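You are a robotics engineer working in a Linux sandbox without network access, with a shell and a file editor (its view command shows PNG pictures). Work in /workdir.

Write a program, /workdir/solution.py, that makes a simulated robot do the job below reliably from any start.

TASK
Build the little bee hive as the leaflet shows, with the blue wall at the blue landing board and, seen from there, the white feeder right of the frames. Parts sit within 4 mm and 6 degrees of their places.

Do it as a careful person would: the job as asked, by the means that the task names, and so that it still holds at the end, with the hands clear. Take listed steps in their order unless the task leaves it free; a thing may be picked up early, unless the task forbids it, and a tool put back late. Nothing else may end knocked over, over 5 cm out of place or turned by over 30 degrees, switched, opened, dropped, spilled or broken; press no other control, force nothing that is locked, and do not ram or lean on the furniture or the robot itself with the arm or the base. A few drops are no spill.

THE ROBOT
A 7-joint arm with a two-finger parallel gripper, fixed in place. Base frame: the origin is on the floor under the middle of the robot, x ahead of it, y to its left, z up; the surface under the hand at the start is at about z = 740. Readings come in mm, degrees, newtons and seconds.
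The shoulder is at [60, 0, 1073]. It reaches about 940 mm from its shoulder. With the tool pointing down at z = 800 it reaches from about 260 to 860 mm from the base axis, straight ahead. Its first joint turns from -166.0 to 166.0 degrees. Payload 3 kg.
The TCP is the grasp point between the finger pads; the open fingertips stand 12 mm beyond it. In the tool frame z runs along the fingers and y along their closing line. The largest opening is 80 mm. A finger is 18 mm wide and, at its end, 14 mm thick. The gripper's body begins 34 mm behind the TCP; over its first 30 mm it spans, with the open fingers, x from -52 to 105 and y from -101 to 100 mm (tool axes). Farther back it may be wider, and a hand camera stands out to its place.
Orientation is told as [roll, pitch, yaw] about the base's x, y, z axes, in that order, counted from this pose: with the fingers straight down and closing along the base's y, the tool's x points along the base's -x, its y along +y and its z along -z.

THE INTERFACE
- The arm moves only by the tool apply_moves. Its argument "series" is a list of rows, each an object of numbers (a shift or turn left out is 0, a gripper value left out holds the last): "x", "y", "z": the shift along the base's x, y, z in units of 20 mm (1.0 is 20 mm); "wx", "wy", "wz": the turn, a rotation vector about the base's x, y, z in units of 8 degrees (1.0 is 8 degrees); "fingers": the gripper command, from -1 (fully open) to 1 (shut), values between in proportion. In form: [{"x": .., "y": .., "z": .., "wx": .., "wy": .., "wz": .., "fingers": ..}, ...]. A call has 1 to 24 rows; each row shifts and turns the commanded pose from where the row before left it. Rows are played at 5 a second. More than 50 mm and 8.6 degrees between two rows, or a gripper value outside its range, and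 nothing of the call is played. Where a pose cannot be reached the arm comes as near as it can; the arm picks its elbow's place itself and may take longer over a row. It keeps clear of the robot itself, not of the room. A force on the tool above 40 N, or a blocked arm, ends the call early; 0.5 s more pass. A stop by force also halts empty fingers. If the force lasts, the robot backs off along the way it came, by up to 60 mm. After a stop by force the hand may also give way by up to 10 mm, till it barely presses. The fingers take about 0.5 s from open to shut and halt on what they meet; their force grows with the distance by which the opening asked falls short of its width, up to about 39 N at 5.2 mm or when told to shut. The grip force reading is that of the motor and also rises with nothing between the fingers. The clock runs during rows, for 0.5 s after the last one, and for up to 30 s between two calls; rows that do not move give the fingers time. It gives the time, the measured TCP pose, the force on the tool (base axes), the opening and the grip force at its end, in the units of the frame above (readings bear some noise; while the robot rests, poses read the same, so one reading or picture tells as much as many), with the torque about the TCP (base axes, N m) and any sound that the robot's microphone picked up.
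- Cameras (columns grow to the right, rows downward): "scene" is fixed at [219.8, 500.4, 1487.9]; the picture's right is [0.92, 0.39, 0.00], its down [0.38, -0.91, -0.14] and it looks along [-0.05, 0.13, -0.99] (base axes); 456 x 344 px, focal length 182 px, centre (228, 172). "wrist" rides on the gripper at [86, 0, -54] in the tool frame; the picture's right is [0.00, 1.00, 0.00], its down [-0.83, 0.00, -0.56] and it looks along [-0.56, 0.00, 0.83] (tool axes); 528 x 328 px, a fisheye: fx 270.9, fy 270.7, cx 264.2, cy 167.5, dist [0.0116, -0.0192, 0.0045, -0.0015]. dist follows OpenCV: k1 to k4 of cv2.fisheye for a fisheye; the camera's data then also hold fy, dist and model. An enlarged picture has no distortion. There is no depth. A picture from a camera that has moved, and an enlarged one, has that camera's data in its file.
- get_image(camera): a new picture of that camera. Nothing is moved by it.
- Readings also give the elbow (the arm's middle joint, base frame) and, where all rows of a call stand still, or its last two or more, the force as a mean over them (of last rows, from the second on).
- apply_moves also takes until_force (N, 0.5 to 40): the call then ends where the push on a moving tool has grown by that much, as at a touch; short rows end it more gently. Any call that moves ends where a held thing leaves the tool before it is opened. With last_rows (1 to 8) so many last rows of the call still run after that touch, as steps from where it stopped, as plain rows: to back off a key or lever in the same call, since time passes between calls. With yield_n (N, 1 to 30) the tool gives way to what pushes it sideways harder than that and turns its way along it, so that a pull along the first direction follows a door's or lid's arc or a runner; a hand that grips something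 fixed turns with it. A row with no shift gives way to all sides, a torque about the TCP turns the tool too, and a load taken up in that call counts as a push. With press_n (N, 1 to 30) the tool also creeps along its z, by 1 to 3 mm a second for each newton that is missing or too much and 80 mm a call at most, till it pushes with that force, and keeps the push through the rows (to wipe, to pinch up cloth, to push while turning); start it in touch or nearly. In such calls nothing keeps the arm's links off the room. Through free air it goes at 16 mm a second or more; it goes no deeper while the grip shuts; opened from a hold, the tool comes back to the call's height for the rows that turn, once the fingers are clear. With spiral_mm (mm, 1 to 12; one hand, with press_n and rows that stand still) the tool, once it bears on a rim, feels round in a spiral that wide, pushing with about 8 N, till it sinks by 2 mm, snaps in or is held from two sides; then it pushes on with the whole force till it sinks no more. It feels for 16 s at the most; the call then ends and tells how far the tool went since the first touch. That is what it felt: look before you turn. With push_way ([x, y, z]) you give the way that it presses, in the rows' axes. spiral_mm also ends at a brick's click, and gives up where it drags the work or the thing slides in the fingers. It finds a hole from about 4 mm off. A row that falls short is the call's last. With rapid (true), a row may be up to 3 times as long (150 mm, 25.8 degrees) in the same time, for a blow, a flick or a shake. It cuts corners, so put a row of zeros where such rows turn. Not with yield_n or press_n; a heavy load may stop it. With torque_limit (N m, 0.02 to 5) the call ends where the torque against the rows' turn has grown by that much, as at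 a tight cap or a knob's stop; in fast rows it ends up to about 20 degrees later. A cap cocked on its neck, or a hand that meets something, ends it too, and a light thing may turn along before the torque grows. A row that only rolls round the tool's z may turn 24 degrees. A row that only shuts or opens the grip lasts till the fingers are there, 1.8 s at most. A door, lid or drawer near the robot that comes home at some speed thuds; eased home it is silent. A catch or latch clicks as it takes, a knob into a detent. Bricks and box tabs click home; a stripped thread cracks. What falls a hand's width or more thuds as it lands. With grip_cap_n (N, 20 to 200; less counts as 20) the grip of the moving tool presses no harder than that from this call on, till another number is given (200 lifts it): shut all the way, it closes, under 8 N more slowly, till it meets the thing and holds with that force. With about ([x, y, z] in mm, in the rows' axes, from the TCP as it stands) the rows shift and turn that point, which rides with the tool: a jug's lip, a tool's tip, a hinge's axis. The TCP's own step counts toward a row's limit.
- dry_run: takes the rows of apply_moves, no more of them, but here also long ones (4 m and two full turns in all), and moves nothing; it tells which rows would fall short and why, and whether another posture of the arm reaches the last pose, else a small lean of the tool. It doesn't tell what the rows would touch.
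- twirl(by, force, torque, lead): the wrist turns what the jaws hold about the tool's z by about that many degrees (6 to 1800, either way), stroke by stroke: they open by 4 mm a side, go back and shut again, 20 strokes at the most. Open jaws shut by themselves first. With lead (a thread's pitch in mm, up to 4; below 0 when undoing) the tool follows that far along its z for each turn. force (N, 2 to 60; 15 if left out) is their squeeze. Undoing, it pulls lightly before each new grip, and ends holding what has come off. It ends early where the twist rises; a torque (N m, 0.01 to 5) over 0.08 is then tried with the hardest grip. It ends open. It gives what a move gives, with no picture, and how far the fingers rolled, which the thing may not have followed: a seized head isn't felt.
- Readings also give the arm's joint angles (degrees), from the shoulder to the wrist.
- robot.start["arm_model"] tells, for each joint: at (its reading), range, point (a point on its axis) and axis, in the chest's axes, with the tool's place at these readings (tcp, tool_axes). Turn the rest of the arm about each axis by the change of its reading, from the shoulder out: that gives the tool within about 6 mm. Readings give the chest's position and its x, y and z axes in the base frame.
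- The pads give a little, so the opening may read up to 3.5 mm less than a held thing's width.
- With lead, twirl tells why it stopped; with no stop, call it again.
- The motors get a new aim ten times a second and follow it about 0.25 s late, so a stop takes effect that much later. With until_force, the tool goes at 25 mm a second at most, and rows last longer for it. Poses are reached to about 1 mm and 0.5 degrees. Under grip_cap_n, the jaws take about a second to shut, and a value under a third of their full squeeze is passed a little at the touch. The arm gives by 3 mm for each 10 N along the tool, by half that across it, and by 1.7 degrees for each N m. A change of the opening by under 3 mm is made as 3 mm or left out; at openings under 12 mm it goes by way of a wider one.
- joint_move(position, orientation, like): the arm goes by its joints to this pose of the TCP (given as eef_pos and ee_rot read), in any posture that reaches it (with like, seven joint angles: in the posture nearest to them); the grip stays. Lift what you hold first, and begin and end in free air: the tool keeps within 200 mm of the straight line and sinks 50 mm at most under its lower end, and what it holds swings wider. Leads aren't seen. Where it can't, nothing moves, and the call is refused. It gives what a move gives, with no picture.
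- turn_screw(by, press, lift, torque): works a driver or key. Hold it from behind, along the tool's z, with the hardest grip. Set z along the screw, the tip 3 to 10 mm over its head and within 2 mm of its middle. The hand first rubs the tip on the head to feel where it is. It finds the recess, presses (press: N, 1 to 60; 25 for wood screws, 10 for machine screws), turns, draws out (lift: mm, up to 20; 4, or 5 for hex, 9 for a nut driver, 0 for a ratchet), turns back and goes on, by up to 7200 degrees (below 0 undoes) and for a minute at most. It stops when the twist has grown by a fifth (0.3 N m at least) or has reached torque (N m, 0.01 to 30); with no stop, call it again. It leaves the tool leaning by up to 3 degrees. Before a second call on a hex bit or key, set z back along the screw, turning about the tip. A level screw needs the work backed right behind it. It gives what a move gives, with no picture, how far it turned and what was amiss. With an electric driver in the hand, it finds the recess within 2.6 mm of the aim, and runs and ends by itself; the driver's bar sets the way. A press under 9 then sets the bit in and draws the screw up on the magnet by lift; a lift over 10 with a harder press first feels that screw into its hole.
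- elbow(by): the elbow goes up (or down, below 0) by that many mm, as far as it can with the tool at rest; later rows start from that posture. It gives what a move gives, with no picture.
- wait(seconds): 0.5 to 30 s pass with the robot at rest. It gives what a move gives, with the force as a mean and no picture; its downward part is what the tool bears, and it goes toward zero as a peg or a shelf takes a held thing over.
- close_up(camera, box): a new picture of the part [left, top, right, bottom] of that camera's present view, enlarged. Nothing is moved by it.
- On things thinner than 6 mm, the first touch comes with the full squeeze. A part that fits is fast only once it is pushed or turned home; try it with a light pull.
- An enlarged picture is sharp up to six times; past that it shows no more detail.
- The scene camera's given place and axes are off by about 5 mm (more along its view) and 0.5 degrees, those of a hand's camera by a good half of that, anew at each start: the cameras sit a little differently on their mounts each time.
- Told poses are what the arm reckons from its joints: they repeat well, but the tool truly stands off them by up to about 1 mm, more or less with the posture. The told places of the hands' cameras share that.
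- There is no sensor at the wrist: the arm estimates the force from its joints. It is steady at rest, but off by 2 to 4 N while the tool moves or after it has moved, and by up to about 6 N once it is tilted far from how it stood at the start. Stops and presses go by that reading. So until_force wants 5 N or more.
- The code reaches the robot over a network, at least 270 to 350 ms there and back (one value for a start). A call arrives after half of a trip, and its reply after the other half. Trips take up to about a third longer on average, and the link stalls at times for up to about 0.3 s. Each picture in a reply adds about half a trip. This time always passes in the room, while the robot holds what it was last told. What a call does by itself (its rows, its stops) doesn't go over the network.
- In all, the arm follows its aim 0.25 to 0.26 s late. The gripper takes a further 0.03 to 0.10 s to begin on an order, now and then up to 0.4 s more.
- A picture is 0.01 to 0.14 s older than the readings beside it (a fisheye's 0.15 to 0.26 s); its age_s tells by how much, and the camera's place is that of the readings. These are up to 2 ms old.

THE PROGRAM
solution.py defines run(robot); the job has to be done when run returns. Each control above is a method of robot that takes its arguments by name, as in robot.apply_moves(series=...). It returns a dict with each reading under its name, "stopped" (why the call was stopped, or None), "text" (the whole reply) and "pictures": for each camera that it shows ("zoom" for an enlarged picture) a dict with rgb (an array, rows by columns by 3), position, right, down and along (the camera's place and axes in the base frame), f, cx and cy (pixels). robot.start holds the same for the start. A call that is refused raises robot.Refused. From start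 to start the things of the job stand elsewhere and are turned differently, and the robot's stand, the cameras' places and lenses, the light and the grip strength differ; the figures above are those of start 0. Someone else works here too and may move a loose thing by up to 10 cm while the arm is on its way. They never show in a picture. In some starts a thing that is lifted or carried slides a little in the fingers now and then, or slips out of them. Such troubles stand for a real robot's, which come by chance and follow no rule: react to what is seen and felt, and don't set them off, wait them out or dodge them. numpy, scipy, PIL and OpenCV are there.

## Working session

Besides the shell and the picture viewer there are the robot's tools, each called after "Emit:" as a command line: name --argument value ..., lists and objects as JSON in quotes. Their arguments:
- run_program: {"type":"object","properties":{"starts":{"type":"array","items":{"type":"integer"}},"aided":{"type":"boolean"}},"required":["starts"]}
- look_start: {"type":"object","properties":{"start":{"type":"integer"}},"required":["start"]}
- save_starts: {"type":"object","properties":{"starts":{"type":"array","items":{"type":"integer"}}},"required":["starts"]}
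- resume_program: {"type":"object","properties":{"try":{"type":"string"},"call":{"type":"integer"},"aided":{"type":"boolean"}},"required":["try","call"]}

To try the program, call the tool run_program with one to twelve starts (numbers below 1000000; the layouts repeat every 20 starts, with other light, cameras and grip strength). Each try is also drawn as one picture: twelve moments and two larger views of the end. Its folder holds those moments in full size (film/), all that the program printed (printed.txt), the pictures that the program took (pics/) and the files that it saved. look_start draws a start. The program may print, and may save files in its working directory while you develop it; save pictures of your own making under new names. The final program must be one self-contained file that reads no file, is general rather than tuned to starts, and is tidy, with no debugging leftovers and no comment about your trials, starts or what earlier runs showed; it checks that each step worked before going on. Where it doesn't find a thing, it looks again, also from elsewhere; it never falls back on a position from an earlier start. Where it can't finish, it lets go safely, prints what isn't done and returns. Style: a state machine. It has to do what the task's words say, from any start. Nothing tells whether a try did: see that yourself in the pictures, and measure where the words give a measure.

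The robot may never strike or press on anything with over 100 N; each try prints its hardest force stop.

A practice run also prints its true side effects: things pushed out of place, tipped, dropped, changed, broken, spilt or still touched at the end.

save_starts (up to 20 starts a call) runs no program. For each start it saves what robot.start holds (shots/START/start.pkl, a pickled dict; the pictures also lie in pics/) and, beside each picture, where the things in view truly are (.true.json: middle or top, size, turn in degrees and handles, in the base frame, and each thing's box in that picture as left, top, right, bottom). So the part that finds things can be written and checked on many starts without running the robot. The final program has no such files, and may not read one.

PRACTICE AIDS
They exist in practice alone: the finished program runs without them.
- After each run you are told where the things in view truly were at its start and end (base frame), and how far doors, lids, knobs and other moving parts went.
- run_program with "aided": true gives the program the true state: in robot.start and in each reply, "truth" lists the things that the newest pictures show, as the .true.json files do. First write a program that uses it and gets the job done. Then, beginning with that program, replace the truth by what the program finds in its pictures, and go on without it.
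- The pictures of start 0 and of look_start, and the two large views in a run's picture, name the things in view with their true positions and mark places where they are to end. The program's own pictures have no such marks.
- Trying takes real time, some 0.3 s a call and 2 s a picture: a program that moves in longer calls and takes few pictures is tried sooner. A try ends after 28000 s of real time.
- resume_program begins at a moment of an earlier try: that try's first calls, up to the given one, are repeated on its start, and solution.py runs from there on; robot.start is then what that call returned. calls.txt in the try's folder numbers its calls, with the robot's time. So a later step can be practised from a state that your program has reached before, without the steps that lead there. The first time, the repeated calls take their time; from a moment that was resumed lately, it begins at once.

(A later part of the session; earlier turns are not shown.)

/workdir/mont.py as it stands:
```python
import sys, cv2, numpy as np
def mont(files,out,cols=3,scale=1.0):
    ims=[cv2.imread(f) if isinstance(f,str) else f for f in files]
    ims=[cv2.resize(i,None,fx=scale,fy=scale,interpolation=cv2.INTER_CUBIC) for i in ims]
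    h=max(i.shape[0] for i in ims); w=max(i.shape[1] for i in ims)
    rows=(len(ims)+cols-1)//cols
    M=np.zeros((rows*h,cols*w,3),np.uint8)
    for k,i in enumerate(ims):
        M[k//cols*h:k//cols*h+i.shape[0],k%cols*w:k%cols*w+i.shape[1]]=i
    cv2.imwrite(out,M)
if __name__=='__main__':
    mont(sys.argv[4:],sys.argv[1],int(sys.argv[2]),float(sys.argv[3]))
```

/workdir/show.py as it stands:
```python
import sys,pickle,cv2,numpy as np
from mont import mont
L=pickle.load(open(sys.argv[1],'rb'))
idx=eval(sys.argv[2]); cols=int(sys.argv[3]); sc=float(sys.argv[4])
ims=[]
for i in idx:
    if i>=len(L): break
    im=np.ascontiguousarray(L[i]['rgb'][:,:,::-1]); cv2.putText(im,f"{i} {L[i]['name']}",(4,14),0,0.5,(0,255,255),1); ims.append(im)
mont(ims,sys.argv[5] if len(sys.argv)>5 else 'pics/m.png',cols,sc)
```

Emit:
run_program --starts '[18]'

```text
start 18: the program ran to its end; ended at 181 s after 74 calls; force stops 0; side effects: none; picture: runs/005_start18/film.png
truly, at the start (base frame, mm): hive floor board middle [330.0, 551.0, 752.0], turned -3.0 degrees; corner post middle [260.0, 693.0, 807.0], turned 0.0 degrees; corner post middle [320.0, 693.0, 807.0], turned 90.0 degrees; corner post middle [380.0, 693.0, 807.0], turned 0.0 degrees; corner post middle [440.0, 693.0, 807.0], turned 90.0 degrees; end wall middle [70.0, 384.0, 798.0], turned 0.0 degrees; end wall middle [70.0, 430.0, 798.0], turned 0.0 degrees; notched wall middle [70.0, 476.0, 798.0], turned 0.0 degrees; entrance wall middle [70.0, 522.0, 798.0], turned 0.0 degrees; comb frame middle [-34.0, 653.0, 796.0], turned 0.0 degrees; comb frame middle [13.0, 653.0, 796.0], turned 0.0 degrees; comb frame middle [60.0, 653.0, 796.0], turned 0.0 degrees; comb frame middle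 [107.0, 653.0, 796.0], turned 0.0 degrees; syrup feeder middle [154.0, 653.0, 798.0], turned 0.0 degrees; entrance block middle [498.0, 452.0, 752.0], turned 30.0 degrees; crown board middle [676.0, 423.0, 751.0], turned 0.0 degrees
truly, at the end (base frame, mm): hive floor board middle [330.0, 551.0, 752.0], turned -3.0 degrees; corner post middle [260.0, 693.0, 807.0], turned 0.0 degrees; corner post middle [320.0, 693.0, 807.0], turned 90.0 degrees; corner post middle [380.0, 693.0, 807.0], turned 0.0 degrees; corner post middle [440.0, 693.0, 807.0], turned 90.0 degrees; end wall middle [70.0, 384.0, 798.0], turned 0.0 degrees; end wall middle [70.0, 430.0, 798.0], turned 0.0 degrees; notched wall middle [70.0, 476.0, 798.0], turned 0.0 degrees; entrance wall middle [70.0, 522.0, 798.0], turned 0.0 degrees; comb frame middle [-34.0, 653.0, 796.0], turned 0.0 degrees; comb frame middle [13.0, 653.0, 796.0], turned 0.0 degrees; comb frame middle [60.0, 653.0, 796.0], turned 0.0 degrees; comb frame middle [107.0, 653.0, 796.0], turned 0.0 degrees; syrup feeder middle [154.0, 653.0, 798.0], turned 0.0 degrees; entrance block middle [498.0, 452.0, 752.0], turned 30.0 degrees; crown board middle [676.0, 423.0, 751.0], turned 0.0 degrees
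, 754.9]
ee_rot: [0.4, 30.1, -89.9]
ft_force: [-0.6, 1.3, -0.9]
torque: [-0.05, 0.02, 0.02]
finger_gap: 0.0
finger_force: 32.3
joint angles: [110.1, 40.5, 9.0, 113.5, -94.9, 18.7, -63.9]
elbow: [-44.0, 247.1, 1259.7]
joints allow a turn about the tool's z of: [180.0, -30.0]
chest position: [0.0, -0.1, 1073.1]
chest axes: [[1.0, 0.0, 0.0], [0.0, 1.0, 0.0], [0.0, 0.0, 1.0]]
stopped in row 13: the force on the tool changed by as much as was asked; the commanded pose now lies on the row's line, as far along as the tool got
TILT -30 [-260.7, 519.9, 754.9] [0.4, 30.1, -89.9] [-0.6, 1.3, -0.9] [-0.05, 0.02, 0.02] [-260.6, 520.0, 754.9] [-0.7, 1.6, -1.3] [-0.04, -0.01, 0.02]
jm [120.  20.  -0. 124. -90.  19. -67.] 0.0 [117.2, 19.9, 3.1, 124.0, -89.7, 19.6, -67.0] [-0.5 -0.3 -0.2] [0.1, 39.9, -89.9] 1.7 None
STOP t: 162.9
eef_pos: [-259.5, 520.4, 755.1]
ee_rot: [0.1, 39.9, -89.9]
ft_force: [0.7, 1.7, 1.0]
torque: [-0.46, -0.02, -0.21]
finger_gap: 0.0
finger_force: 31.6
joint angles: [109.3, 40.4, 12.3, 114.6, -115.4, 27.1, -44.3]
elbow: [-45.0, 244.9, 1261.9]
joints allow a turn about the tool's z of: [200.0, 0.0]
chest position: [0.0, -0.0, 1073.1]
chest axes: [[1.0, 0.0, 0.0], [0.0, 1.0, -0.0001], [0.0, 0.0001, 1.0]]
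stopped in row 20: the force on the tool changed by as much as was asked; the commanded pose now lies on the row's line, as far along as the tool got
TILT -40 [-259.5, 520.4, 755.1] [0.1, 39.9, -89.9] [0.7, 1.7, 1.0] [-0.46, -0.02, -0.21] [-259.4, 520.4, 755.1] [0.0, 2.9, -0.7] [-0.45, -0.02, -0.21]
jm [ 123.   20.   -0.  124. -110.   26.  -46.] 0.0 [120.0, 19.7, 2.7, 124.6, -109.4, 26.9, -46.7] [0.7 0.5 0.1] [0.1, 50.0, -90.1] 1.4 None
STOP t: 177.6
eef_pos: [-260.5, 519.9, 754.6]
ee_rot: [0.2, 50.0, -90.1]
ft_force: [-0.2, 1.6, -0.4]
torque: [-0.08, -0.15, -0.17]
finger_gap: 0.0
finger_force: 31.8
joint angles: [108.7, 40.8, 16.1, 117.3, -127.0, 39.5, -33.0]
elbow: [-46.9, 244.9, 1259.9]
joints allow a turn about the tool's z of: [200.0, 0.0]
chest position: [0.0, -0.1, 1073.1]
chest axes: [[1.0, 0.0, 0.0], [0.0, 1.0, 0.0], [0.0, 0.0, 1.0]]
stopped in row 24: the force on the tool changed by as much as was asked; the commanded pose now lies on the row's line, as far along as the tool got
TILT -50 [-260.5, 519.9, 754.6] [0.2, 50.0, -90.1] [-0.2, 1.6, -0.4] [-0.08, -0.15, -0.17] [-260.5, 520.0, 754.6] [-0.4, 1.9, -1.0] [-0.09, -0.16, -0.18]
refused it found no way there; nothing moved [ 126.   20.   -0.  127. -121.   36.  -33.] 2.114510671107727e-06
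```

```bash
cd /workdir; cut -c1-250 runs/005_start18/printed.txt | grep -v chest; python3 show.py runs/005_start18/log.pkl "range(0,12)" 4 1 pics/m.png
```

```text
t: 6.1
eef_pos: [220.6, 620.1, 1079.5]
ee_rot: [90.0, 0.0, -0.1]
ft_force: [-1.8, 2.7, -5.1]
torque: [0.35, -0.38, -0.41]
finger_gap: 80.0
finger_force: 0.0
joint angles: [56.6, 4.8, 15.5, 131.0, 155.5, 48.0, -74.3]
elbow: [100.0, 100.0, 1381.0]
t: 10.2
eef_pos: [220.3, 619.7, 1080.0]
ee_rot: [-56.8, -89.8, 147.0]
ft_force: [-0.3, 2.0, -4.7]
torque: [0.45, -0.18, -0.21]
finger_gap: 80.0
finger_force: 0.0
joint angles: [58.6, 4.6, 13.4, 131.1, 155.1, 47.8, -164.1]
elbow: [99.2, 100.0, 1381.9]
t: 16.6
eef_pos: [220.1, 619.9, 1080.3]
ee_rot: [49.5, 89.8, -40.6]
ft_force: [0.5, 2.0, -4.8]
torque: [0.3, -0.13, -0.06]
finger_gap: 80.0
finger_force: 0.1
joint angles: [68.5, 4.4, 3.5, 131.1, 155.6, 48.0, 16.4]
elbow: [94.1, 101.0, 1382.0]
t: 21.2
eef_pos: [220.3, 620.2, 1080.6]
ee_rot: [-90.0, -0.1, 179.9]
ft_force: [-0.7, 2.9, -4.9]
torque: [0.57, -0.13, -0.51]
finger_gap: 80.0
finger_force: 0.0
joint angles: [-9.6, 58.3, 87.6, 124.9, 163.8, 27.6, 45.5]
elbow: [340.9, 35.9, 1236.0]
jm [114.  -3.   0. 125.   0.  58.  24.] 0.0 [110.7, -2.6, 2.8, 124.8, 0.4, 57.9, 23.2] [0.  0.6 0.2] [0.1, 0.2, 90.1] 5.8 None
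jm [124.   6.   0. 114.   0.  60.  34.] 0.0 [114.1, 6.1, 9.7, 114.1, -0.9, 60.0, 34.2] [0.8 0.  0.2] [0.1, 0.2, 90.0] 2.1 None
t: 31.2
eef_pos: [-260.0, 479.8, 1050.3]
ee_rot: [0.1, 0.2, 90.0]
ft_force: [0.7, -0.3, 0.2]
mean force: [0.53, -0.18, 0.07]
torque: [0.1, 0.04, -0.08]
finger_gap: 0.0
finger_force: 32.0
joint angles: [114.1, 6.2, 9.8, 114.0, -0.9, 60.1, 34.4]
elbow: [-0.1, 99.1, 1378.0]
joints allow a turn about the tool's z of: [80.0, -240.0]
jm [122.  23.   0. 114.   0.  43.  32.] 0.0 [117.7, 23.3, 4.0, 113.6, -2.3, 43.3, 33.1] [ 0.3  0.1 -0.1] [-0.1, 0.1, 90.0] 1.6 None
STOP t: 41.9
eef_pos: [-260.0, 519.8, 752.2]
ee_rot: [-0.1, 0.1, 90.0]
ft_force: [0.3, -0.8, -0.1]
torque: [-0.14, -0.06, 0.09]
finger_gap: 0.0
finger_force: 32.3
joint angles: [110.6, 41.4, 10.5, 110.8, -14.4, 29.2, 41.1]
elbow: [-48.9, 247.1, 1255.9]
joints allow a turn about the tool's z of: [0.0, -280.0]
stopped in row 12: the force on the tool changed by as much as was asked; the commanded pose now lies on the row's line, as far along as the tool got
TILT 0 [-260.0, 519.8, 752.2] [-0.1, 0.1, 90.0] [0.3, -0.8, -0.1] [-0.14, -0.06, 0.09] [-260.0, 519.9, 752.2] [0.2, -0.4, -0.7] [-0.15, -0.06, 0.09]
jm [121.  20.  -0. 125. -30.  21.  58.] 0.0 [121.7, 19.5, -0.5, 125.1, -29.5, 20.4, 57.8] [0.3 0.  0.5] [0.3, -20.1, 89.7] 1.6 None
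STOP t: 55.4
eef_pos: [-260.4, 519.8, 754.5]
ee_rot: [-0.3, -20.0, 90.4]
ft_force: [-0.8, 0.7, -0.1]
torque: [-0.24, -0.07, 0.0]
finger_gap: 0.0
finger_force: 31.8
joint angles: [110.3, 40.4, 8.0, 115.0, -65.1, 15.2, 87.2]
elbow: [-43.1, 247.1, 1261.1]
joints allow a turn about the tool's z of: [10.0, -300.0]
stopped in row 10: the force on the tool changed by as much as was asked; the commanded pose now lies on the row's line, as far along as the tool got
TILT 20 [-260.4, 519.8, 754.5] [-0.3, -20.0, 90.4] [-0.8, 0.7, -0.1] [-0.24, -0.07, 0.0] [-260.5, 519.9, 754.5] [-0.7, 0.5, -0.2] [-0.23, -0.07, -0.01]
jm [120.  20.  -0. 125. -60.  16.  85.] 0.0 [118.0, 19.6, 1.6, 125.4, -61.3, 16.8, 86.0] [-0.1 -0.3  0.4] [0.0, -30.1, 90.0] 1.6 None
STOP t: 70.9
eef_pos: [-259.9, 520.2, 755.1]
ee_rot: [0.0, -30.0, 90.0]
ft_force: [-0.5, 2.4, -0.8]
torque: [-0.08, -0.17, 0.08]
finger_gap: 0.0
finger_force: 32.2
joint angles: [58.8, 76.6, 66.3, 118.0, -122.3, 63.7, 99.1]
elbow: [159.2, 308.8, 1113.9]
joints allow a turn about the tool's z of: [30.0, -320.0]
stopped in row 10: the force on the tool changed by as much as was asked; the commanded pose now lies on the row's line, as far along as the tool got
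TILT 30 [-259.9, 520.2, 755.1] [0.0, -30.0, 90.0] [-0.5, 2.4, -0.8] [-0.08, -0.17, 0.08] [-260.0, 520.2, 755.1] [-0.8, 2.4, -1.3] [-0.08, -0.18, 0.08]
jm [120.  20.  -0. 124. -89.  19. 113.] 0.0 [118.0, 19.9, 2.3, 123.9, -90.2, 19.4, 113.8] [-0.2  0.4 -0.5] [0.1, -40.1, 89.8] 3.6 None
STOP t: 85.4
eef_pos: [-260.8, 519.4, 763.6]
ee_rot: [-0.3, -39.9, 90.2]
ft_force: [0.1, 1.6, -1.9]
torque: [-0.08, 0.02, -0.03]
finger_gap: 0.0
finger_force: 32.2
joint angles: [72.3, 56.1, 51.7, 119.1, -124.1, 51.5, 118.6]
elbow: [86.9, 297.0, 1206.9]
joints allow a turn about the tool's z of: [20.0, -270.0]
stopped in row 7: the force on the tool changed by as much as was asked; the commanded pose now lies on the row's line, as far along as the tool got
TILT 40 [-260.8, 519.4, 763.6] [-0.3, -39.9, 90.2] [0.1, 1.6, -1.9] [-0.08, 0.02, -0.03] [-259.9, 519.6, 763.6] [-0.1, 1.8, -1.7] [-0.04, -0.15, -0.01]
jm [ 116.   20.    7.  125. -110.   28.  119.] 73.0 [61.5, 41.2, 66.4, 128.3, -120.2, 54.6, 119.0] [ 0.1 -0.2  0.7] [0.1, -50.2, 89.9] 1.4 None
STOP t: 96.6
eef_pos: [-260.1, 520.4, 781.1]
ee_rot: [0.0, -49.6, 90.0]
ft_force: [0.5, 1.5, -1.6]
torque: [-0.26, 0.01, -0.06]
finger_gap: 0.0
finger_force: 31.9
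joint angles: [63.3, 66.0, 61.6, 124.3, -139.2, 67.2, 118.7]
elbow: [132.1, 304.9, 1165.9]
joints allow a turn about the tool's z of: [20.0, -280.0]
stopped in row 2: the force on the tool changed by as much as was asked; the commanded pose now lies on the row's line, as far along as the tool got
TILT 50 [-260.1, 520.4, 781.1] [0.0, -49.6, 90.0] [0.5, 1.5, -1.6] [-0.26, 0.01, -0.06] [-260.1, 520.5, 781.2] [0.6, 1.3, -1.5] [-0.29, 0.02, -0.04]
jm [ 110.   20.   16.  127. -122.   40.  119.] 131.0 [50.4, 75.3, 79.4, 134.3, -146.7, 83.6, 106.7] [ 0.1  0.3 -0.5] [-0.2, -59.7, 90.1] 1.5 None
STOP t: 106.2
eef_pos: [-259.9, 519.6, 799.5]
ee_rot: [-0.2, -59.8, 90.2]
ft_force: [-0.5, 2.4, -1.6]
torque: [-0.38, -0.26, -0.23]
finger_gap: 0.0
finger_force: 31.7
joint angles: [56.3, 79.3, 67.2, 129.4, -156.6, 82.0, 113.4]
elbow: [173.0, 305.0, 1100.0]
joints allow a turn about the tool's z of: [10.0, -300.0]
stopped in row 3: the force on the tool changed by as much as was asked; the commanded pose now lies on the row's line, as far along as the tool got
STOP t: 107.5
eef_pos: [-259.9, 520.0, 799.5]
ee_rot: [-0.1, -59.9, 90.1]
ft_force: [0.0, 2.8, -1.1]
torque: [-0.24, -0.15, -0.06]
finger_gap: 0.0
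finger_force: 31.6
joint angles: [56.3, 79.2, 67.2, 129.3, -156.7, 81.9, 113.5]
elbow: [172.0, 304.8, 1101.2]
joints allow a turn about the tool's z of: [10.0, -300.0]
stopped in row 2: the force on the tool changed by as much as was asked; the commanded pose now lies on the row's line, as far along as the tool got
TILT 60 [-259.9, 520.0, 799.5] [-0.1, -59.9, 90.1] [0.0, 2.8, -1.1] [-0.24, -0.15, -0.06] [-259.9, 519.9, 799.8] [0.5, 2.4, 0.0] [-0.37, -0.03, 0.1]
jm [ 105.   23.   25.  130. -131.   55.  119.] 163.7 [54.7, 66.0, 73.9, 135.7, -153.4, 85.2, 118.1] [-0.2 -0.3  0. ] [0.1, -70.2, 90.0] 1.3 None
STOP t: 115.8
eef_pos: [-260.3, 520.5, 817.8]
ee_rot: [-0.3, -69.4, 90.3]
ft_force: [-1.1, 2.4, -3.0]
torque: [0.0, -0.26, -0.47]
finger_gap: 0.0
finger_force: 31.8
joint angles: [58.6, 75.6, 65.1, 131.3, -163.4, 87.3, 118.9]
elbow: [159.9, 308.0, 1117.9]
out of reach, approached as far as the arm can: row 3 (row 3: joint 5, 7 at its end (1 is at the shoulder); short by 12.0 mm and 1.0 degrees)
joints allow a turn about the tool's z of: [0.0, -270.0]
stopped in row 3: the force on the tool changed by as much as was asked; the commanded pose now lies on the row's line, as far along as the tool got
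STOP t: 117.1
eef_pos: [-260.3, 520.7, 817.7]
ee_rot: [0.0, -69.4, 89.9]
ft_force: [-1.3, 2.9, -3.1]
torque: [0.02, -0.26, -0.26]
finger_gap: 0.0
finger_force: 31.4
joint angles: [58.6, 75.6, 65.1, 131.3, -163.4, 87.2, 119.0]
elbow: [159.9, 308.0, 1117.9]
joints allow a turn about the tool's z of: [0.0, -270.0]
stopped in row 2: the force on the tool changed by as much as was asked; the commanded pose now lies on the row's line, as far along as the tool got
TILT 70 [-260.3, 520.7, 817.7] [0.0, -69.4, 89.9] [-1.3, 2.9, -3.1] [0.02, -0.26, -0.26] [-260.3, 520.6, 817.8] [-1.3, 2.8, -3.1] [0.02, -0.27, -0.27]
jm [ 121.   20.   -0.  125.  -30.   21. -122.] 0.0 [117.3, 19.7, 3.9, 124.5, -32.0, 21.6, -121.0] [-0.2  0.5  0.3] [0.0, 19.8, -89.8] 6.5 None
STOP t: 135.4
eef_pos: [-260.5, 520.1, 754.2]
ee_rot: [0.1, 20.3, -90.4]
ft_force: [0.3, 0.7, -1.1]
torque: [-0.11, -0.04, 0.04]
finger_gap: 0.0
finger_force: 32.0
joint angles: [111.3, 40.3, 6.8, 115.1, -64.9, 14.7, -91.7]
elbow: [-45.9, 244.9, 1261.0]
joints allow a turn about the tool's z of: [0.0, -120.0]
stopped in row 10: the force on the tool changed by as much as was asked; the commanded pose now lies on the row's line, as far along as the tool got
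TILT -20 [-260.5, 520.1, 754.2] [0.1, 20.3, -90.4] [0.3, 0.7, -1.1] [-0.11, -0.04, 0.04] [-260.4, 520.1, 754.2] [0.4, 0.6, -1.2] [-0.1, -0.05, 0.04]
jm [120.  20.  -0. 125. -60.  16. -95.] 0.0 [116.9, 19.7, 2.6, 125.3, -62.1, 16.8, -93.2] [ 0.2 -0.1  0. ] [-0.3, 30.1, -90.2] 1.5 None
STOP t: 149.0
eef_pos: [-260.7, 519.9, 754.9]
ee_rot: [0.4, 30.1, -89.9]
ft_force: [-0.6, 1.3, -0.9]
torque: [-0.05, 0.02, 0.02]
finger_gap: 0.0
finger_force: 32.3
joint angles: [110.1, 40.5, 9.0, 113.5, -94.9, 18.7, -63.9]
elbow: [-44.0, 247.1, 1259.7]
joints allow a turn about the tool's z of: [180.0, -30.0]
stopped in row 13: the force on the tool changed by as much as was asked; the commanded pose now lies on the row's line, as far along as the tool got
TILT -30 [-260.7, 519.9, 754.9] [0.4, 30.1, -89.9] [-0.6, 1.3, -0.9] [-0.05, 0.02, 0.02] [-260.6, 520.0, 754.9] [-0.7, 1.6, -1.3] [-0.04, -0.01, 0.02]
jm [120.  20.  -0. 124. -90.  19. -67.] 0.0 [117.2, 19.9, 3.1, 124.0, -89.7, 19.6, -67.0] [-0.5 -0.3 -0.2] [0.1, 39.9, -89.9] 1.7 None
STOP t: 162.9
eef_pos: [-259.5, 520.4, 755.1]
ee_rot: [0.1, 39.9, -89.9]
ft_force: [0.7, 1.7, 1.0]
torque: [-0.46, -0.02, -0.21]
finger_gap: 0.0
finger_force: 31.6
joint angles: [109.3, 40.4, 12.3, 114.6, -115.4, 27.1, -44.3]
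elbow: [-45.0, 244.9, 1261.9]
joints allow a turn about the tool's z of: [200.0, 0.0]
stopped in row 20: the force on the tool changed by as much as was asked; the commanded pose now lies on the row's line, as far along as the tool got
TILT -40 [-259.5, 520.4, 755.1] [0.1, 39.9, -89.9] [0.7, 1.7, 1.0] [-0.46, -0.02, -0.21] [-259.4, 520.4, 755.1] [0.0, 2.9, -0.7] [-0.45, -0.02, -0.21]
jm [ 123.   20.   -0.  124. -110.   26.  -46.] 0.0 [120.0, 19.7, 2.7, 124.6, -109.4, 26.9, -46.7] [0.7 0.5 0.1] [0.1, 50.0, -90.1] 1.4 None
STOP t: 177.6
eef_pos: [-260.5, 519.9, 754.6]
ee_rot: [0.2, 50.0, -90.1]
ft_force: [-0.2, 1.6, -0.4]
torque: [-0.08, -0.15, -0.17]
finger_gap: 0.0
finger_force: 31.8
joint angles: [108.7, 40.8, 16.1, 117.3, -127.0, 39.5, -33.0]
elbow: [-46.9, 244.9, 1259.9]
joints allow a turn about the tool's z of: [200.0, 0.0]
stopped in row 24: the force on the tool changed by as much as was asked; the commanded pose now lies on the row's line, as far along as the tool got
TILT -50 [-260.5, 519.9, 754.6] [0.2, 50.0, -90.1] [-0.2, 1.6, -0.4] [-0.08, -0.15, -0.17] [-260.5, 520.0, 754.6] [-0.4, 1.9, -1.0] [-0.09, -0.16, -0.18]
refused it found no way there; nothing moved [ 126.   20.   -0.  127. -121.   36.  -33.] 2.114510671107727e-06
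```

View /workdir/pics/m.png

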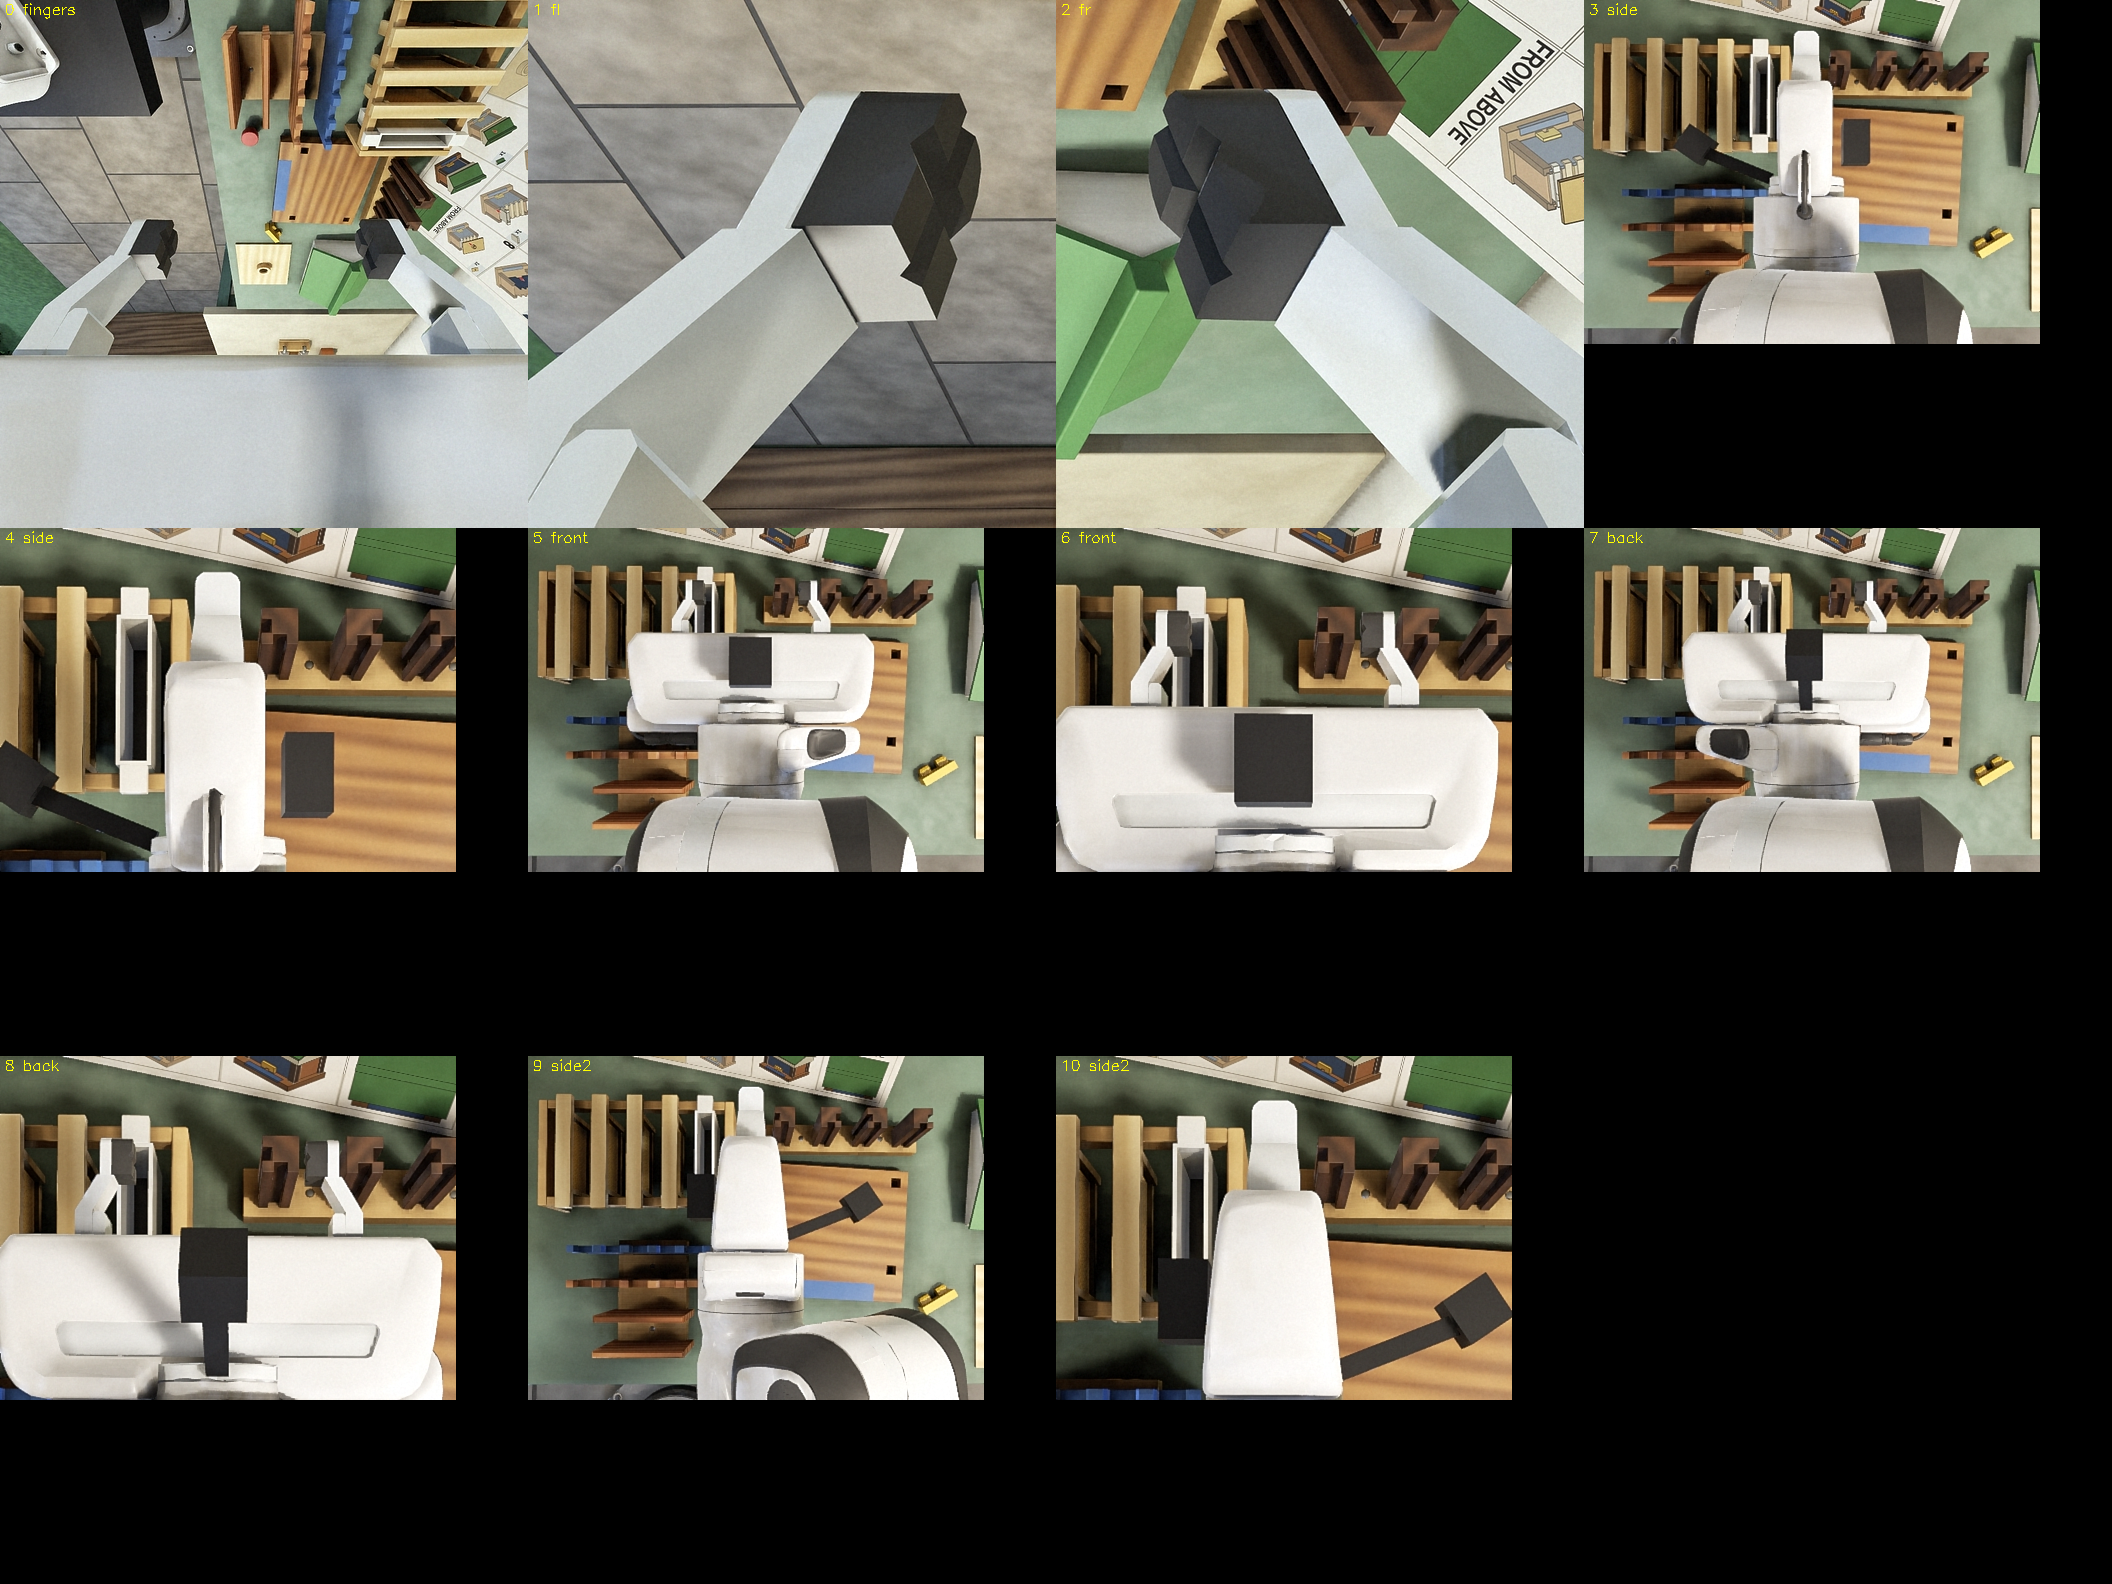

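```bash
mkdir -p /workdir/src; cd /workdir; cat > src/a_geo.py <<'E'
"""Builds the little bee hive: posts, walls, entrance block, frames, feeder, crown board, plug, roof.

Lengths are in mm, angles in degrees, poses are 4 x 4 matrices in the robot's base frame.
"""
import itertools

import cv2
import numpy as np
from scipy.spatial import ConvexHull
from scipy.spatial.transform import Rotation

UP = np.array([0.0, 0.0, 1.0])


# ---------------------------------------------------------------- poses and solids

def pose(x=0.0, y=0.0, z=0.0, yaw=0.0, pitch=0.0, roll=0.0):
    (cz, cy, cx), (sz, sy, sx) = np.cos(np.radians([yaw, pitch, roll])), np.sin(np.radians([yaw, pitch, roll]))
    return np.array([[cz * cy, cz * sy * sx - sz * cx, cz * sy * cx + sz * sx, x],
                     [sz * cy, sz * sy * sx + cz * cx, sz * sy * cx - cz * sx, y],
                     [-sy, cy * sx, cy * cx, z],
                     [0.0, 0.0, 0.0, 1.0]])


def inv(T):
    out = np.eye(4)
    out[:3, :3] = T[:3, :3].T
    out[:3, 3] = -T[:3, :3].T @ T[:3, 3]
    return out


def apply(T, points):
    return np.asarray(points, float) @ T[:3, :3].T + T[:3, 3]


def shifted(T, by):
    out = T.copy()
    out[:3, 3] += by
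    return out


def unit(v):
    return v / np.maximum(np.linalg.norm(v, axis=-1, keepdims=True), 1e-9)


def wrap(angle, period=360.0):
    return (angle + period / 2) % period - period / 2


def yaw_of(T):
    return np.degrees(np.arctan2(T[1, 0], T[0, 0]))


def tilt_of(T):
    return np.degrees(np.arccos(np.clip(T[2, 2], -1, 1)))


def turn_between(A, B):
    """The rotation vector, in base axes, that turns pose A into pose B."""
    return Rotation.from_matrix(B[:3, :3] @ A[:3, :3].T).as_rotvec(degrees=True)


def box(x0, x1, y0, y1, z0, z1):
    return np.array(list(itertools.product((x0, x1), (y0, y1), (z0, z1))), float)


def slab(half_x, half_y, z0, z1):
    return box(-half_x, half_x, -half_y, half_y, z0, z1)


def ring(radius, z, sides=32):
    a = np.arange(sides) * 2 * np.pi / sides
    return np.c_[radius * np.cos(a), radius * np.sin(a), np.full(sides, float(z))]


def rectangle(x0, x1, y0, y1, z):
    return np.array([[x0, y0, z], [x1, y0, z], [x1, y1, z], [x0, y1, z]], float)


class Shape:
    """A union of convex solids, with points along its edges and along outlines marked on its top."""

    def __init__(self, solids, marks=(), step=2.5):
        self.corners = np.vstack(solids)
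        self.centre = (self.corners.min(0) + self.corners.max(0)) / 2
        self.radius = np.linalg.norm(self.corners - self.centre, axis=1).max()
        hulls = [ConvexHull(s) for s in solids]
        self.planes = [np.unique(h.equations.round(5), axis=0) for h in hulls]
        rows = []
        for hull in hulls:
            for i, j in np.ndindex(*hull.neighbors.shape):
                k = hull.neighbors[i, j]
                n1, n2 = hull.equations[i, :3], hull.equations[k, :3]
                if k > i and n1 @ n2 < 0.9999:
                    rows.append(self.sample(*hull.points[np.delete(hull.simplices[i], j)], n1, n2, step))
        rows = np.vstack(rows)
        p, n1, n2 = rows[:, :3], rows[:, 6:9], rows[:, 9:]
        cos = np.sum(n1 * n2, axis=1, keepdims=True)
        over_faces = p + 0.1 * n1 - 0.1 * unit(n2 - cos * n1), p + 0.1 * n2 - 0.1 * unit(n1 - cos * n2)
        rows = rows[(self.distance(over_faces[0]) > 0) & (self.distance(over_faces[1]) > 0)]
        drawn = [self.sample(a, b, UP, UP, step) for m in marks for a, b in zip(m, np.roll(m, -1, axis=0))]
        rows = np.vstack([rows] + drawn)
        self.points, self.tangents, self.n1, self.n2 = np.split(rows, 4, axis=1)
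        cos = np.sum(self.n1 * self.n2, axis=1)
        self.sharp = (cos < 0.9) | (cos > 0.9999)

    @staticmethod
    def sample(a, b, n1, n2, step):
        n = max(1, int(round(np.linalg.norm(b - a) / step)))
        along = a + np.outer((np.arange(n) + 0.5) / n, b - a)
        return np.hstack([along, np.tile(np.r_[unit(b - a), n1, n2], (n, 1))])

    def distance(self, points):
        """A lower bound of the distance from the shape, below 0 inside it."""
        return np.min([(points @ p[:, :3].T + p[:, 3]).max(1) for p in self.planes], axis=0)

    def hides(self, eye, points):
        """Which points cannot be seen from the eye, all in the shape's own frame."""
        rays = points - eye
        limit = 1 - 0.3 / np.linalg.norm(rays, axis=1)
        hidden = np.zeros(len(points), bool)
        for p in self.planes:
            slope = rays @ p[:, :3].T
            slope[np.abs(slope) < 1e-9] = 1e-9
            at = -(p[:, :3] @ eye + p[:, 3] + 0.03) / slope
            enter = np.where(slope < 0, at, 0).max(1)
            leave = np.where(slope > 0, at, np.inf).min(1)
            hidden |= (enter < leave) & (enter < limit)
        return hidden
E
cat > src/c_vis.py <<'E'


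# ---------------------------------------------------------------- pictures and edge fitting

class View:
    """One picture with its camera. `mount` is the correction of the camera's told place."""

    def __init__(self, picture, mount=None):
        self.rgb = picture["rgb"]
        self.height, self.width = self.rgb.shape[:2]
        self.told = np.eye(4)
        axes = np.array([picture["right"], picture["down"], picture["along"]], float).T
        self.told[:3, :3] = Rotation.from_matrix(axes).as_matrix()
        self.told[:3, 3] = picture["position"]
        self.f = np.array([picture["f"], picture.get("fy", picture["f"])], float)
        self.c = np.array([picture["cx"], picture["cy"]], float) - PIXEL_CENTRE
        self.dist = picture.get("dist") if picture.get("model") == "fisheye" else None
        self.remount(np.eye(4) if mount is None else mount)
        self.blockers = []
        self.slopes = {}

    def remount(self, mount):
        self.T = self.told @ mount
        self.eye = self.T[:3, 3]

    def project(self, points):
        p = (points - self.eye) @ self.T[:3, :3]
        if self.dist is None:
            return p[..., :2] / np.maximum(p[..., 2:], 1e-3) * self.f + self.c
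        r = np.maximum(np.linalg.norm(p[..., :2], axis=-1, keepdims=True), 1e-9)
        a = np.arctan2(r, p[..., 2:])
        return p[..., :2] / r * a * (1 + sum(k * a ** (2 * i + 2) for i, k in enumerate(self.dist))) * self.f + self.c

    def inside(self, uv, border=3):
        return ((uv >= border) & (uv <= np.array([self.width, self.height]) - 1 - border)).all(-1)

    def scale(self, point):
        """Pixels per mm at a point."""
        p = (point - self.eye) @ self.T[:3, :3]
        return self.f[0] / (max(p[2], 1.0) if self.dist is None else np.linalg.norm(p))

    def unhidden(self, points, things=()):
        free = np.ones(len(points), bool)
        for shape, T in itertools.chain(self.blockers, things):
            back = inv(T)
            eye, local = apply(back, self.eye), apply(back, points)
            rays = unit(local - eye)
            near = free & (np.linalg.norm(np.cross(rays, shape.centre - eye), axis=1) < shape.radius)
            if near.any():
                free[near] = ~shape.hides(eye, local[near])
        return free

    def slope(self, blur):
        """The picture's structure tensor (xx, xy, yy), in which hue counts for more than shade."""
        if blur not in self.slopes:
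            r, g, b = cv2.split(cv2.GaussianBlur(np.log(self.rgb.astype(np.float32) + 25), (0, 0), blur))
            tensor = np.zeros((self.height, self.width, 3), np.float32)
            for layer in ((r + g + b) / 3, 1.2 * (r - g), 0.8 * ((r + g) / 2 - b)):
                gx, gy = (cv2.Scharr(layer, -1, dx, 1 - dx, scale=1 / 32) for dx in (1, 0))
                tensor += np.dstack([gx * gx, gx * gy, gy * gy])
            self.slopes[blur] = tensor * (2 * np.pi * (blur ** 2 + 0.8))
        return self.slopes[blur]

    def contrast(self, uv, normals, blur):
        """The height of the step across edges with these normals, at pixels uv (edges x tries x 2)."""
        t = cv2.remap(self.slope(blur), uv.astype(np.float32), None, cv2.INTER_LINEAR)
        nx, ny = normals[..., 0], normals[..., 1]
        across = t[..., 0] * nx * nx + 2 * t[..., 1] * nx * ny + t[..., 2] * ny * ny
        return np.sqrt(np.maximum(across - 1.5 * (t[..., 0] + t[..., 2] - across), 0))

    def edges(self, shape, T, things=(), most=500):
        """The shape's edge points that show clearly at pose T: indices, pixels and normals."""
        points = apply(T, shape.points)
        to_eye = unit(apply(inv(T), self.eye) - shape.points)
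        f1, f2 = np.sum(shape.n1 * to_eye, axis=1), np.sum(shape.n2 * to_eye, axis=1)
        uv = self.project(points)
        side_on = np.abs(np.sum(shape.tangents * to_eye, axis=1)) < 0.97
        i = np.flatnonzero((np.maximum(f1, f2) > 0.02) & (shape.sharp | (f1 * f2 < 0)) & side_on & self.inside(uv))
        i = i[::len(i) // (2 * most) + 1]
        i = i[self.unhidden(points[i], [(shape, T), *things])]
        i = i[::len(i) // most + 1]
        along = unit(self.project(points[i] + 0.1 * shape.tangents[i] @ T[:3, :3].T) - uv[i])
        return i, uv[i], along[:, ::-1] * [1, -1]

    def snap(self, uv, normals, reach):
        """For each edge point, the way along its normal to the likeliest edge, and that edge's contrast."""
        steps = np.arange(-reach - 1, reach + 1.01, 0.5)
        along = normals[:, None, ::-1] * [1, -1]
        tries = uv[:, None] + steps[None, :, None] * normals[:, None]
        profile = np.mean([self.contrast(tries + k * along, normals[:, None], 0.8) for k in (-1.5, 0, 1.5)], axis=0)
        left, mid, right = profile[:, :-2], profile[:, 1:-1], profile[:, 2:]
        worth = np.where((mid > left) & (mid >= right), np.sqrt(mid), 0) * np.exp(-1.5 * (steps[1:-1] / reach) ** 2)
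        best = np.arange(len(uv)), worth.argmax(1)
        around = np.clip(best[1][:, None] + np.arange(-1, 4), 0, len(steps) - 1)
        height = np.take_along_axis(profile, around, 1)
        height = np.maximum(height - height[:, [0, -1]].max(1, keepdims=True), 0) + 1e-9
        way = np.sum(height * steps[around], axis=1) / height.sum(1)
        return way, np.where(worth[best] > 0, mid[best], 0)


def adjust(layout, spread, reaches=(6, 4, 3, 2, 2), things=(), start=None):
    """Fits unknowns to picture edges. layout(x) lists (view, shape, pose); spread is each unknown's prior.

    Returns the unknowns, the share of the edge points that were found, and the unknowns' standard errors.
    """
    spread = np.asarray(spread, float)
    x = np.zeros(len(spread)) if start is None else np.array(start, float)
    share, errors = 0.0, spread
    for reach in reaches:
        seen, ways, contrasts = [], [], []
        for view, shape, T in layout(x):
            i, uv, normals = view.edges(shape, T, things)
            seen.append((i, uv, normals))
            if len(i):
                way, contrast = view.snap(uv, normals, reach)
                ways.append(way)
                contrasts.append(contrast)
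        if sum(map(len, ways)) < 8:
            return x, 0.0, spread
        way, contrast = np.concatenate(ways), np.concatenate(contrasts)

        def moved(y):
            return np.concatenate([np.sum((view.project(apply(T, shape.points[i])) - uv) * normals, axis=1)
                                   for (view, shape, T), (i, uv, normals) in zip(layout(y), seen)])

        J = np.stack([moved(x + 0.01 * e) / 0.01 for e in np.eye(len(x))], axis=1)
        trust = np.clip((contrast - 0.04) / 0.2, 0, 1)
        step = np.zeros(len(x))
        for tolerance in (reach / 2, reach / 3, reach / 4, reach / 4):
            weight = trust / (1 + ((way - J @ step) / tolerance) ** 2) ** 2
            normal = J.T @ (J * weight[:, None]) + np.diag(spread ** -2.0)
            step = np.linalg.solve(normal, J.T @ (weight * way) - x / spread ** 2)
        x = x + step
        share = np.mean((np.abs(way - J @ step) < 1.2) & (contrast > 0.07))
        errors = np.sqrt(np.diag(np.linalg.inv(normal)))
    layout(x)
    return x, share, errors


def sweep(view, shape, T, span, turn, things=(), keep=1):
    """Tries the shape at every place within span of pose T and turned by up to turn. Returns the best poses."""
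    centre = apply(T, shape.centre)
    scale = view.scale(centre)
    step = max(span / 22, 1.5 / scale)
    blur = float(np.clip(round(step * scale * 0.6), 1, 6))
    ticks = np.arange(-np.ceil(span / step), np.ceil(span / step) + 1) * step
    shifts = np.array([(x, y, 0) for x in ticks for y in ticks])
    flat = np.linalg.norm((apply(T, shape.corners) - centre)[:, :2], axis=1).max()
    turns = int(np.ceil(np.radians(turn) * flat / (1.5 * step)))
    found = []
    for yaw in np.linspace(-turn, turn, 2 * turns + 1):
        turned = pose(*centre, yaw) @ pose(*-centre) @ T
        i, _, normals = view.edges(shape, turned, things, most=160)
        if len(i) < 8:
            continue
        uv = view.project(apply(turned, shape.points[i])[:, None] + shifts)
        score = np.sqrt(np.minimum(view.contrast(uv, normals[:, None], blur), 0.4)).mean(0)
        found += [(score[k], shifted(turned, shifts[k])) for k in np.argsort(-score)[:8]]
    best = []
    for _, U in sorted(found, key=lambda f: -f[0]):
        if len(best) < keep and all(separation(shape, U, V) > 3 * step for V in best):
            best.append(U)
    return best


def separation(shape, A, B):
    """How far the shape's corners move from pose A to pose B, at the most."""
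    return np.linalg.norm(apply(A, shape.corners) - apply(B, shape.corners), axis=1).max()
E
cat > src/b_kit.py <<'E'


PIXEL_CENTRE = 0.5
TABLE = 740.0
E
cat > tools.py <<'E'
import pickle,glob,json,sys
for f in sorted(glob.glob('/workdir/src/[a-c]_*.py')): exec(compile(open(f).read(),f,'exec'))
from mont import mont
def draw(view,items,things=(),k=1,col=(0,255,255),im=None):
    if im is None: im=cv2.resize(np.ascontiguousarray(view.rgb[:,:,::-1]),None,fx=k,fy=k,interpolation=cv2.INTER_CUBIC)
    for shape,T in items:
        i,uv,n=view.edges(shape,T,things,most=3000)
        for p in (uv+0.5)*k-0.5: cv2.circle(im,(int(p[0]*16),int(p[1]*16)),10,col,-1,cv2.LINE_AA,4)
    return im
def ortho(view,T,x0,x1,y0,y1,res):
    X,Y=np.meshgrid(np.arange(x0,x1,res),np.arange(y1,y0,-res))
    uv=view.project(apply(T,np.dstack([X,Y,0*X])))
    return cv2.remap(np.ascontiguousarray(view.rgb[:,:,::-1]),uv.astype(np.float32),None,cv2.INTER_CUBIC)
def grid(im,x0,x1,y0,y1,res,st=10):
    for x in np.arange(np.ceil(x0/st)*st,x1,st):
        u=int(round((x-x0)/res)); cv2.line(im,(u,0),(u,6),(0,255,255)); cv2.putText(im,str(int(x)),(u-8,18),0,0.35,(0,255,255))
        for y in np.arange(np.ceil(y0/st)*st,y1,st): cv2.circle(im,(u,int(round((y1-y)/res))),1,(255,255,0),-1)
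    for y in np.arange(np.ceil(y0/st)*st,y1,st):
        v=int(round((y1-y)/res)); cv2.line(im,(0,v),(6,v),(0,255,255)); cv2.putText(im,str(int(y)),(8,v+4),0,0.35,(0,255,255))
    return im
E
cat > t1.py <<'E'
from tools import *
L=pickle.load(open('runs/004_start1/log.pkl','rb'))
def floor(d=np.zeros(6)):
    hx,yf,yb,h,bx,by=np.array([100,-48,84,6.5,75,-74])+d
    return Shape([slab(118,99,0,24)],[rectangle(x-h,x+h,y-h,y+h,24) for x in(-hx,hx) for y in (yf,yb)]+[rectangle(-bx,bx,-99,by,24)])
F=floor(); T0=pose(415,-302,740,-88)
V=[View(L[i]) for i in (0,1,2,3,4,10,12,15,16,19,20,21,27)]
Ts=[]
for v in V:
    T=sweep(v,F,T0,10,2)[0]
    x,sh,er=adjust(lambda x:[(v,F,T@pose(x[0],x[1],0,x[2]))],[5,5,3])
    T=T@pose(x[0],x[1],0,x[2]); Ts.append(T); print(T[:2,3].round(2),round(yaw_of(T),2),round(sh,2),er.round(3))
mont([draw(V[k],[(F,Ts[k])],k=2) for k in (1,3)],'pics/m.png',2)
E
python3 t1.py
```

```text
[ 413.06 -305.46] -88.08 0.52 [0.21  0.165 0.128]
[ 413.53 -305.06] -88.06 0.51 [0.157 0.13  0.101]
[ 409.98 -300.65] -88.0 0.57 [0.138 0.173 0.113]
[ 410.24 -300.98] -87.97 0.5 [0.07  0.091 0.059]
[ 414.08 -303.22] -87.99 0.72 [0.198 0.101 0.084]
[ 414.2  -302.18] -87.96 0.68 [0.125 0.065 0.054]
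[ 415.48 -305.64] -88.03 0.6 [0.099 0.287 0.118]
[ 413.09 -306.19] -87.87 0.82 [0.219 0.19  0.137]
[ 412.8  -306.17] -87.95 0.73 [0.113 0.133 0.099]
[ 414.16 -302.34] -87.96 0.82 [0.148 0.17  0.119]
[ 416.42 -302.05] -87.97 0.89 [0.11  0.154 0.108]
[ 414.23 -297.01] -87.95 0.53 [0.299 0.118 0.089]
[ 412.51 -299.32] -87.88 0.63 [0.216 0.186 0.14 ]
```

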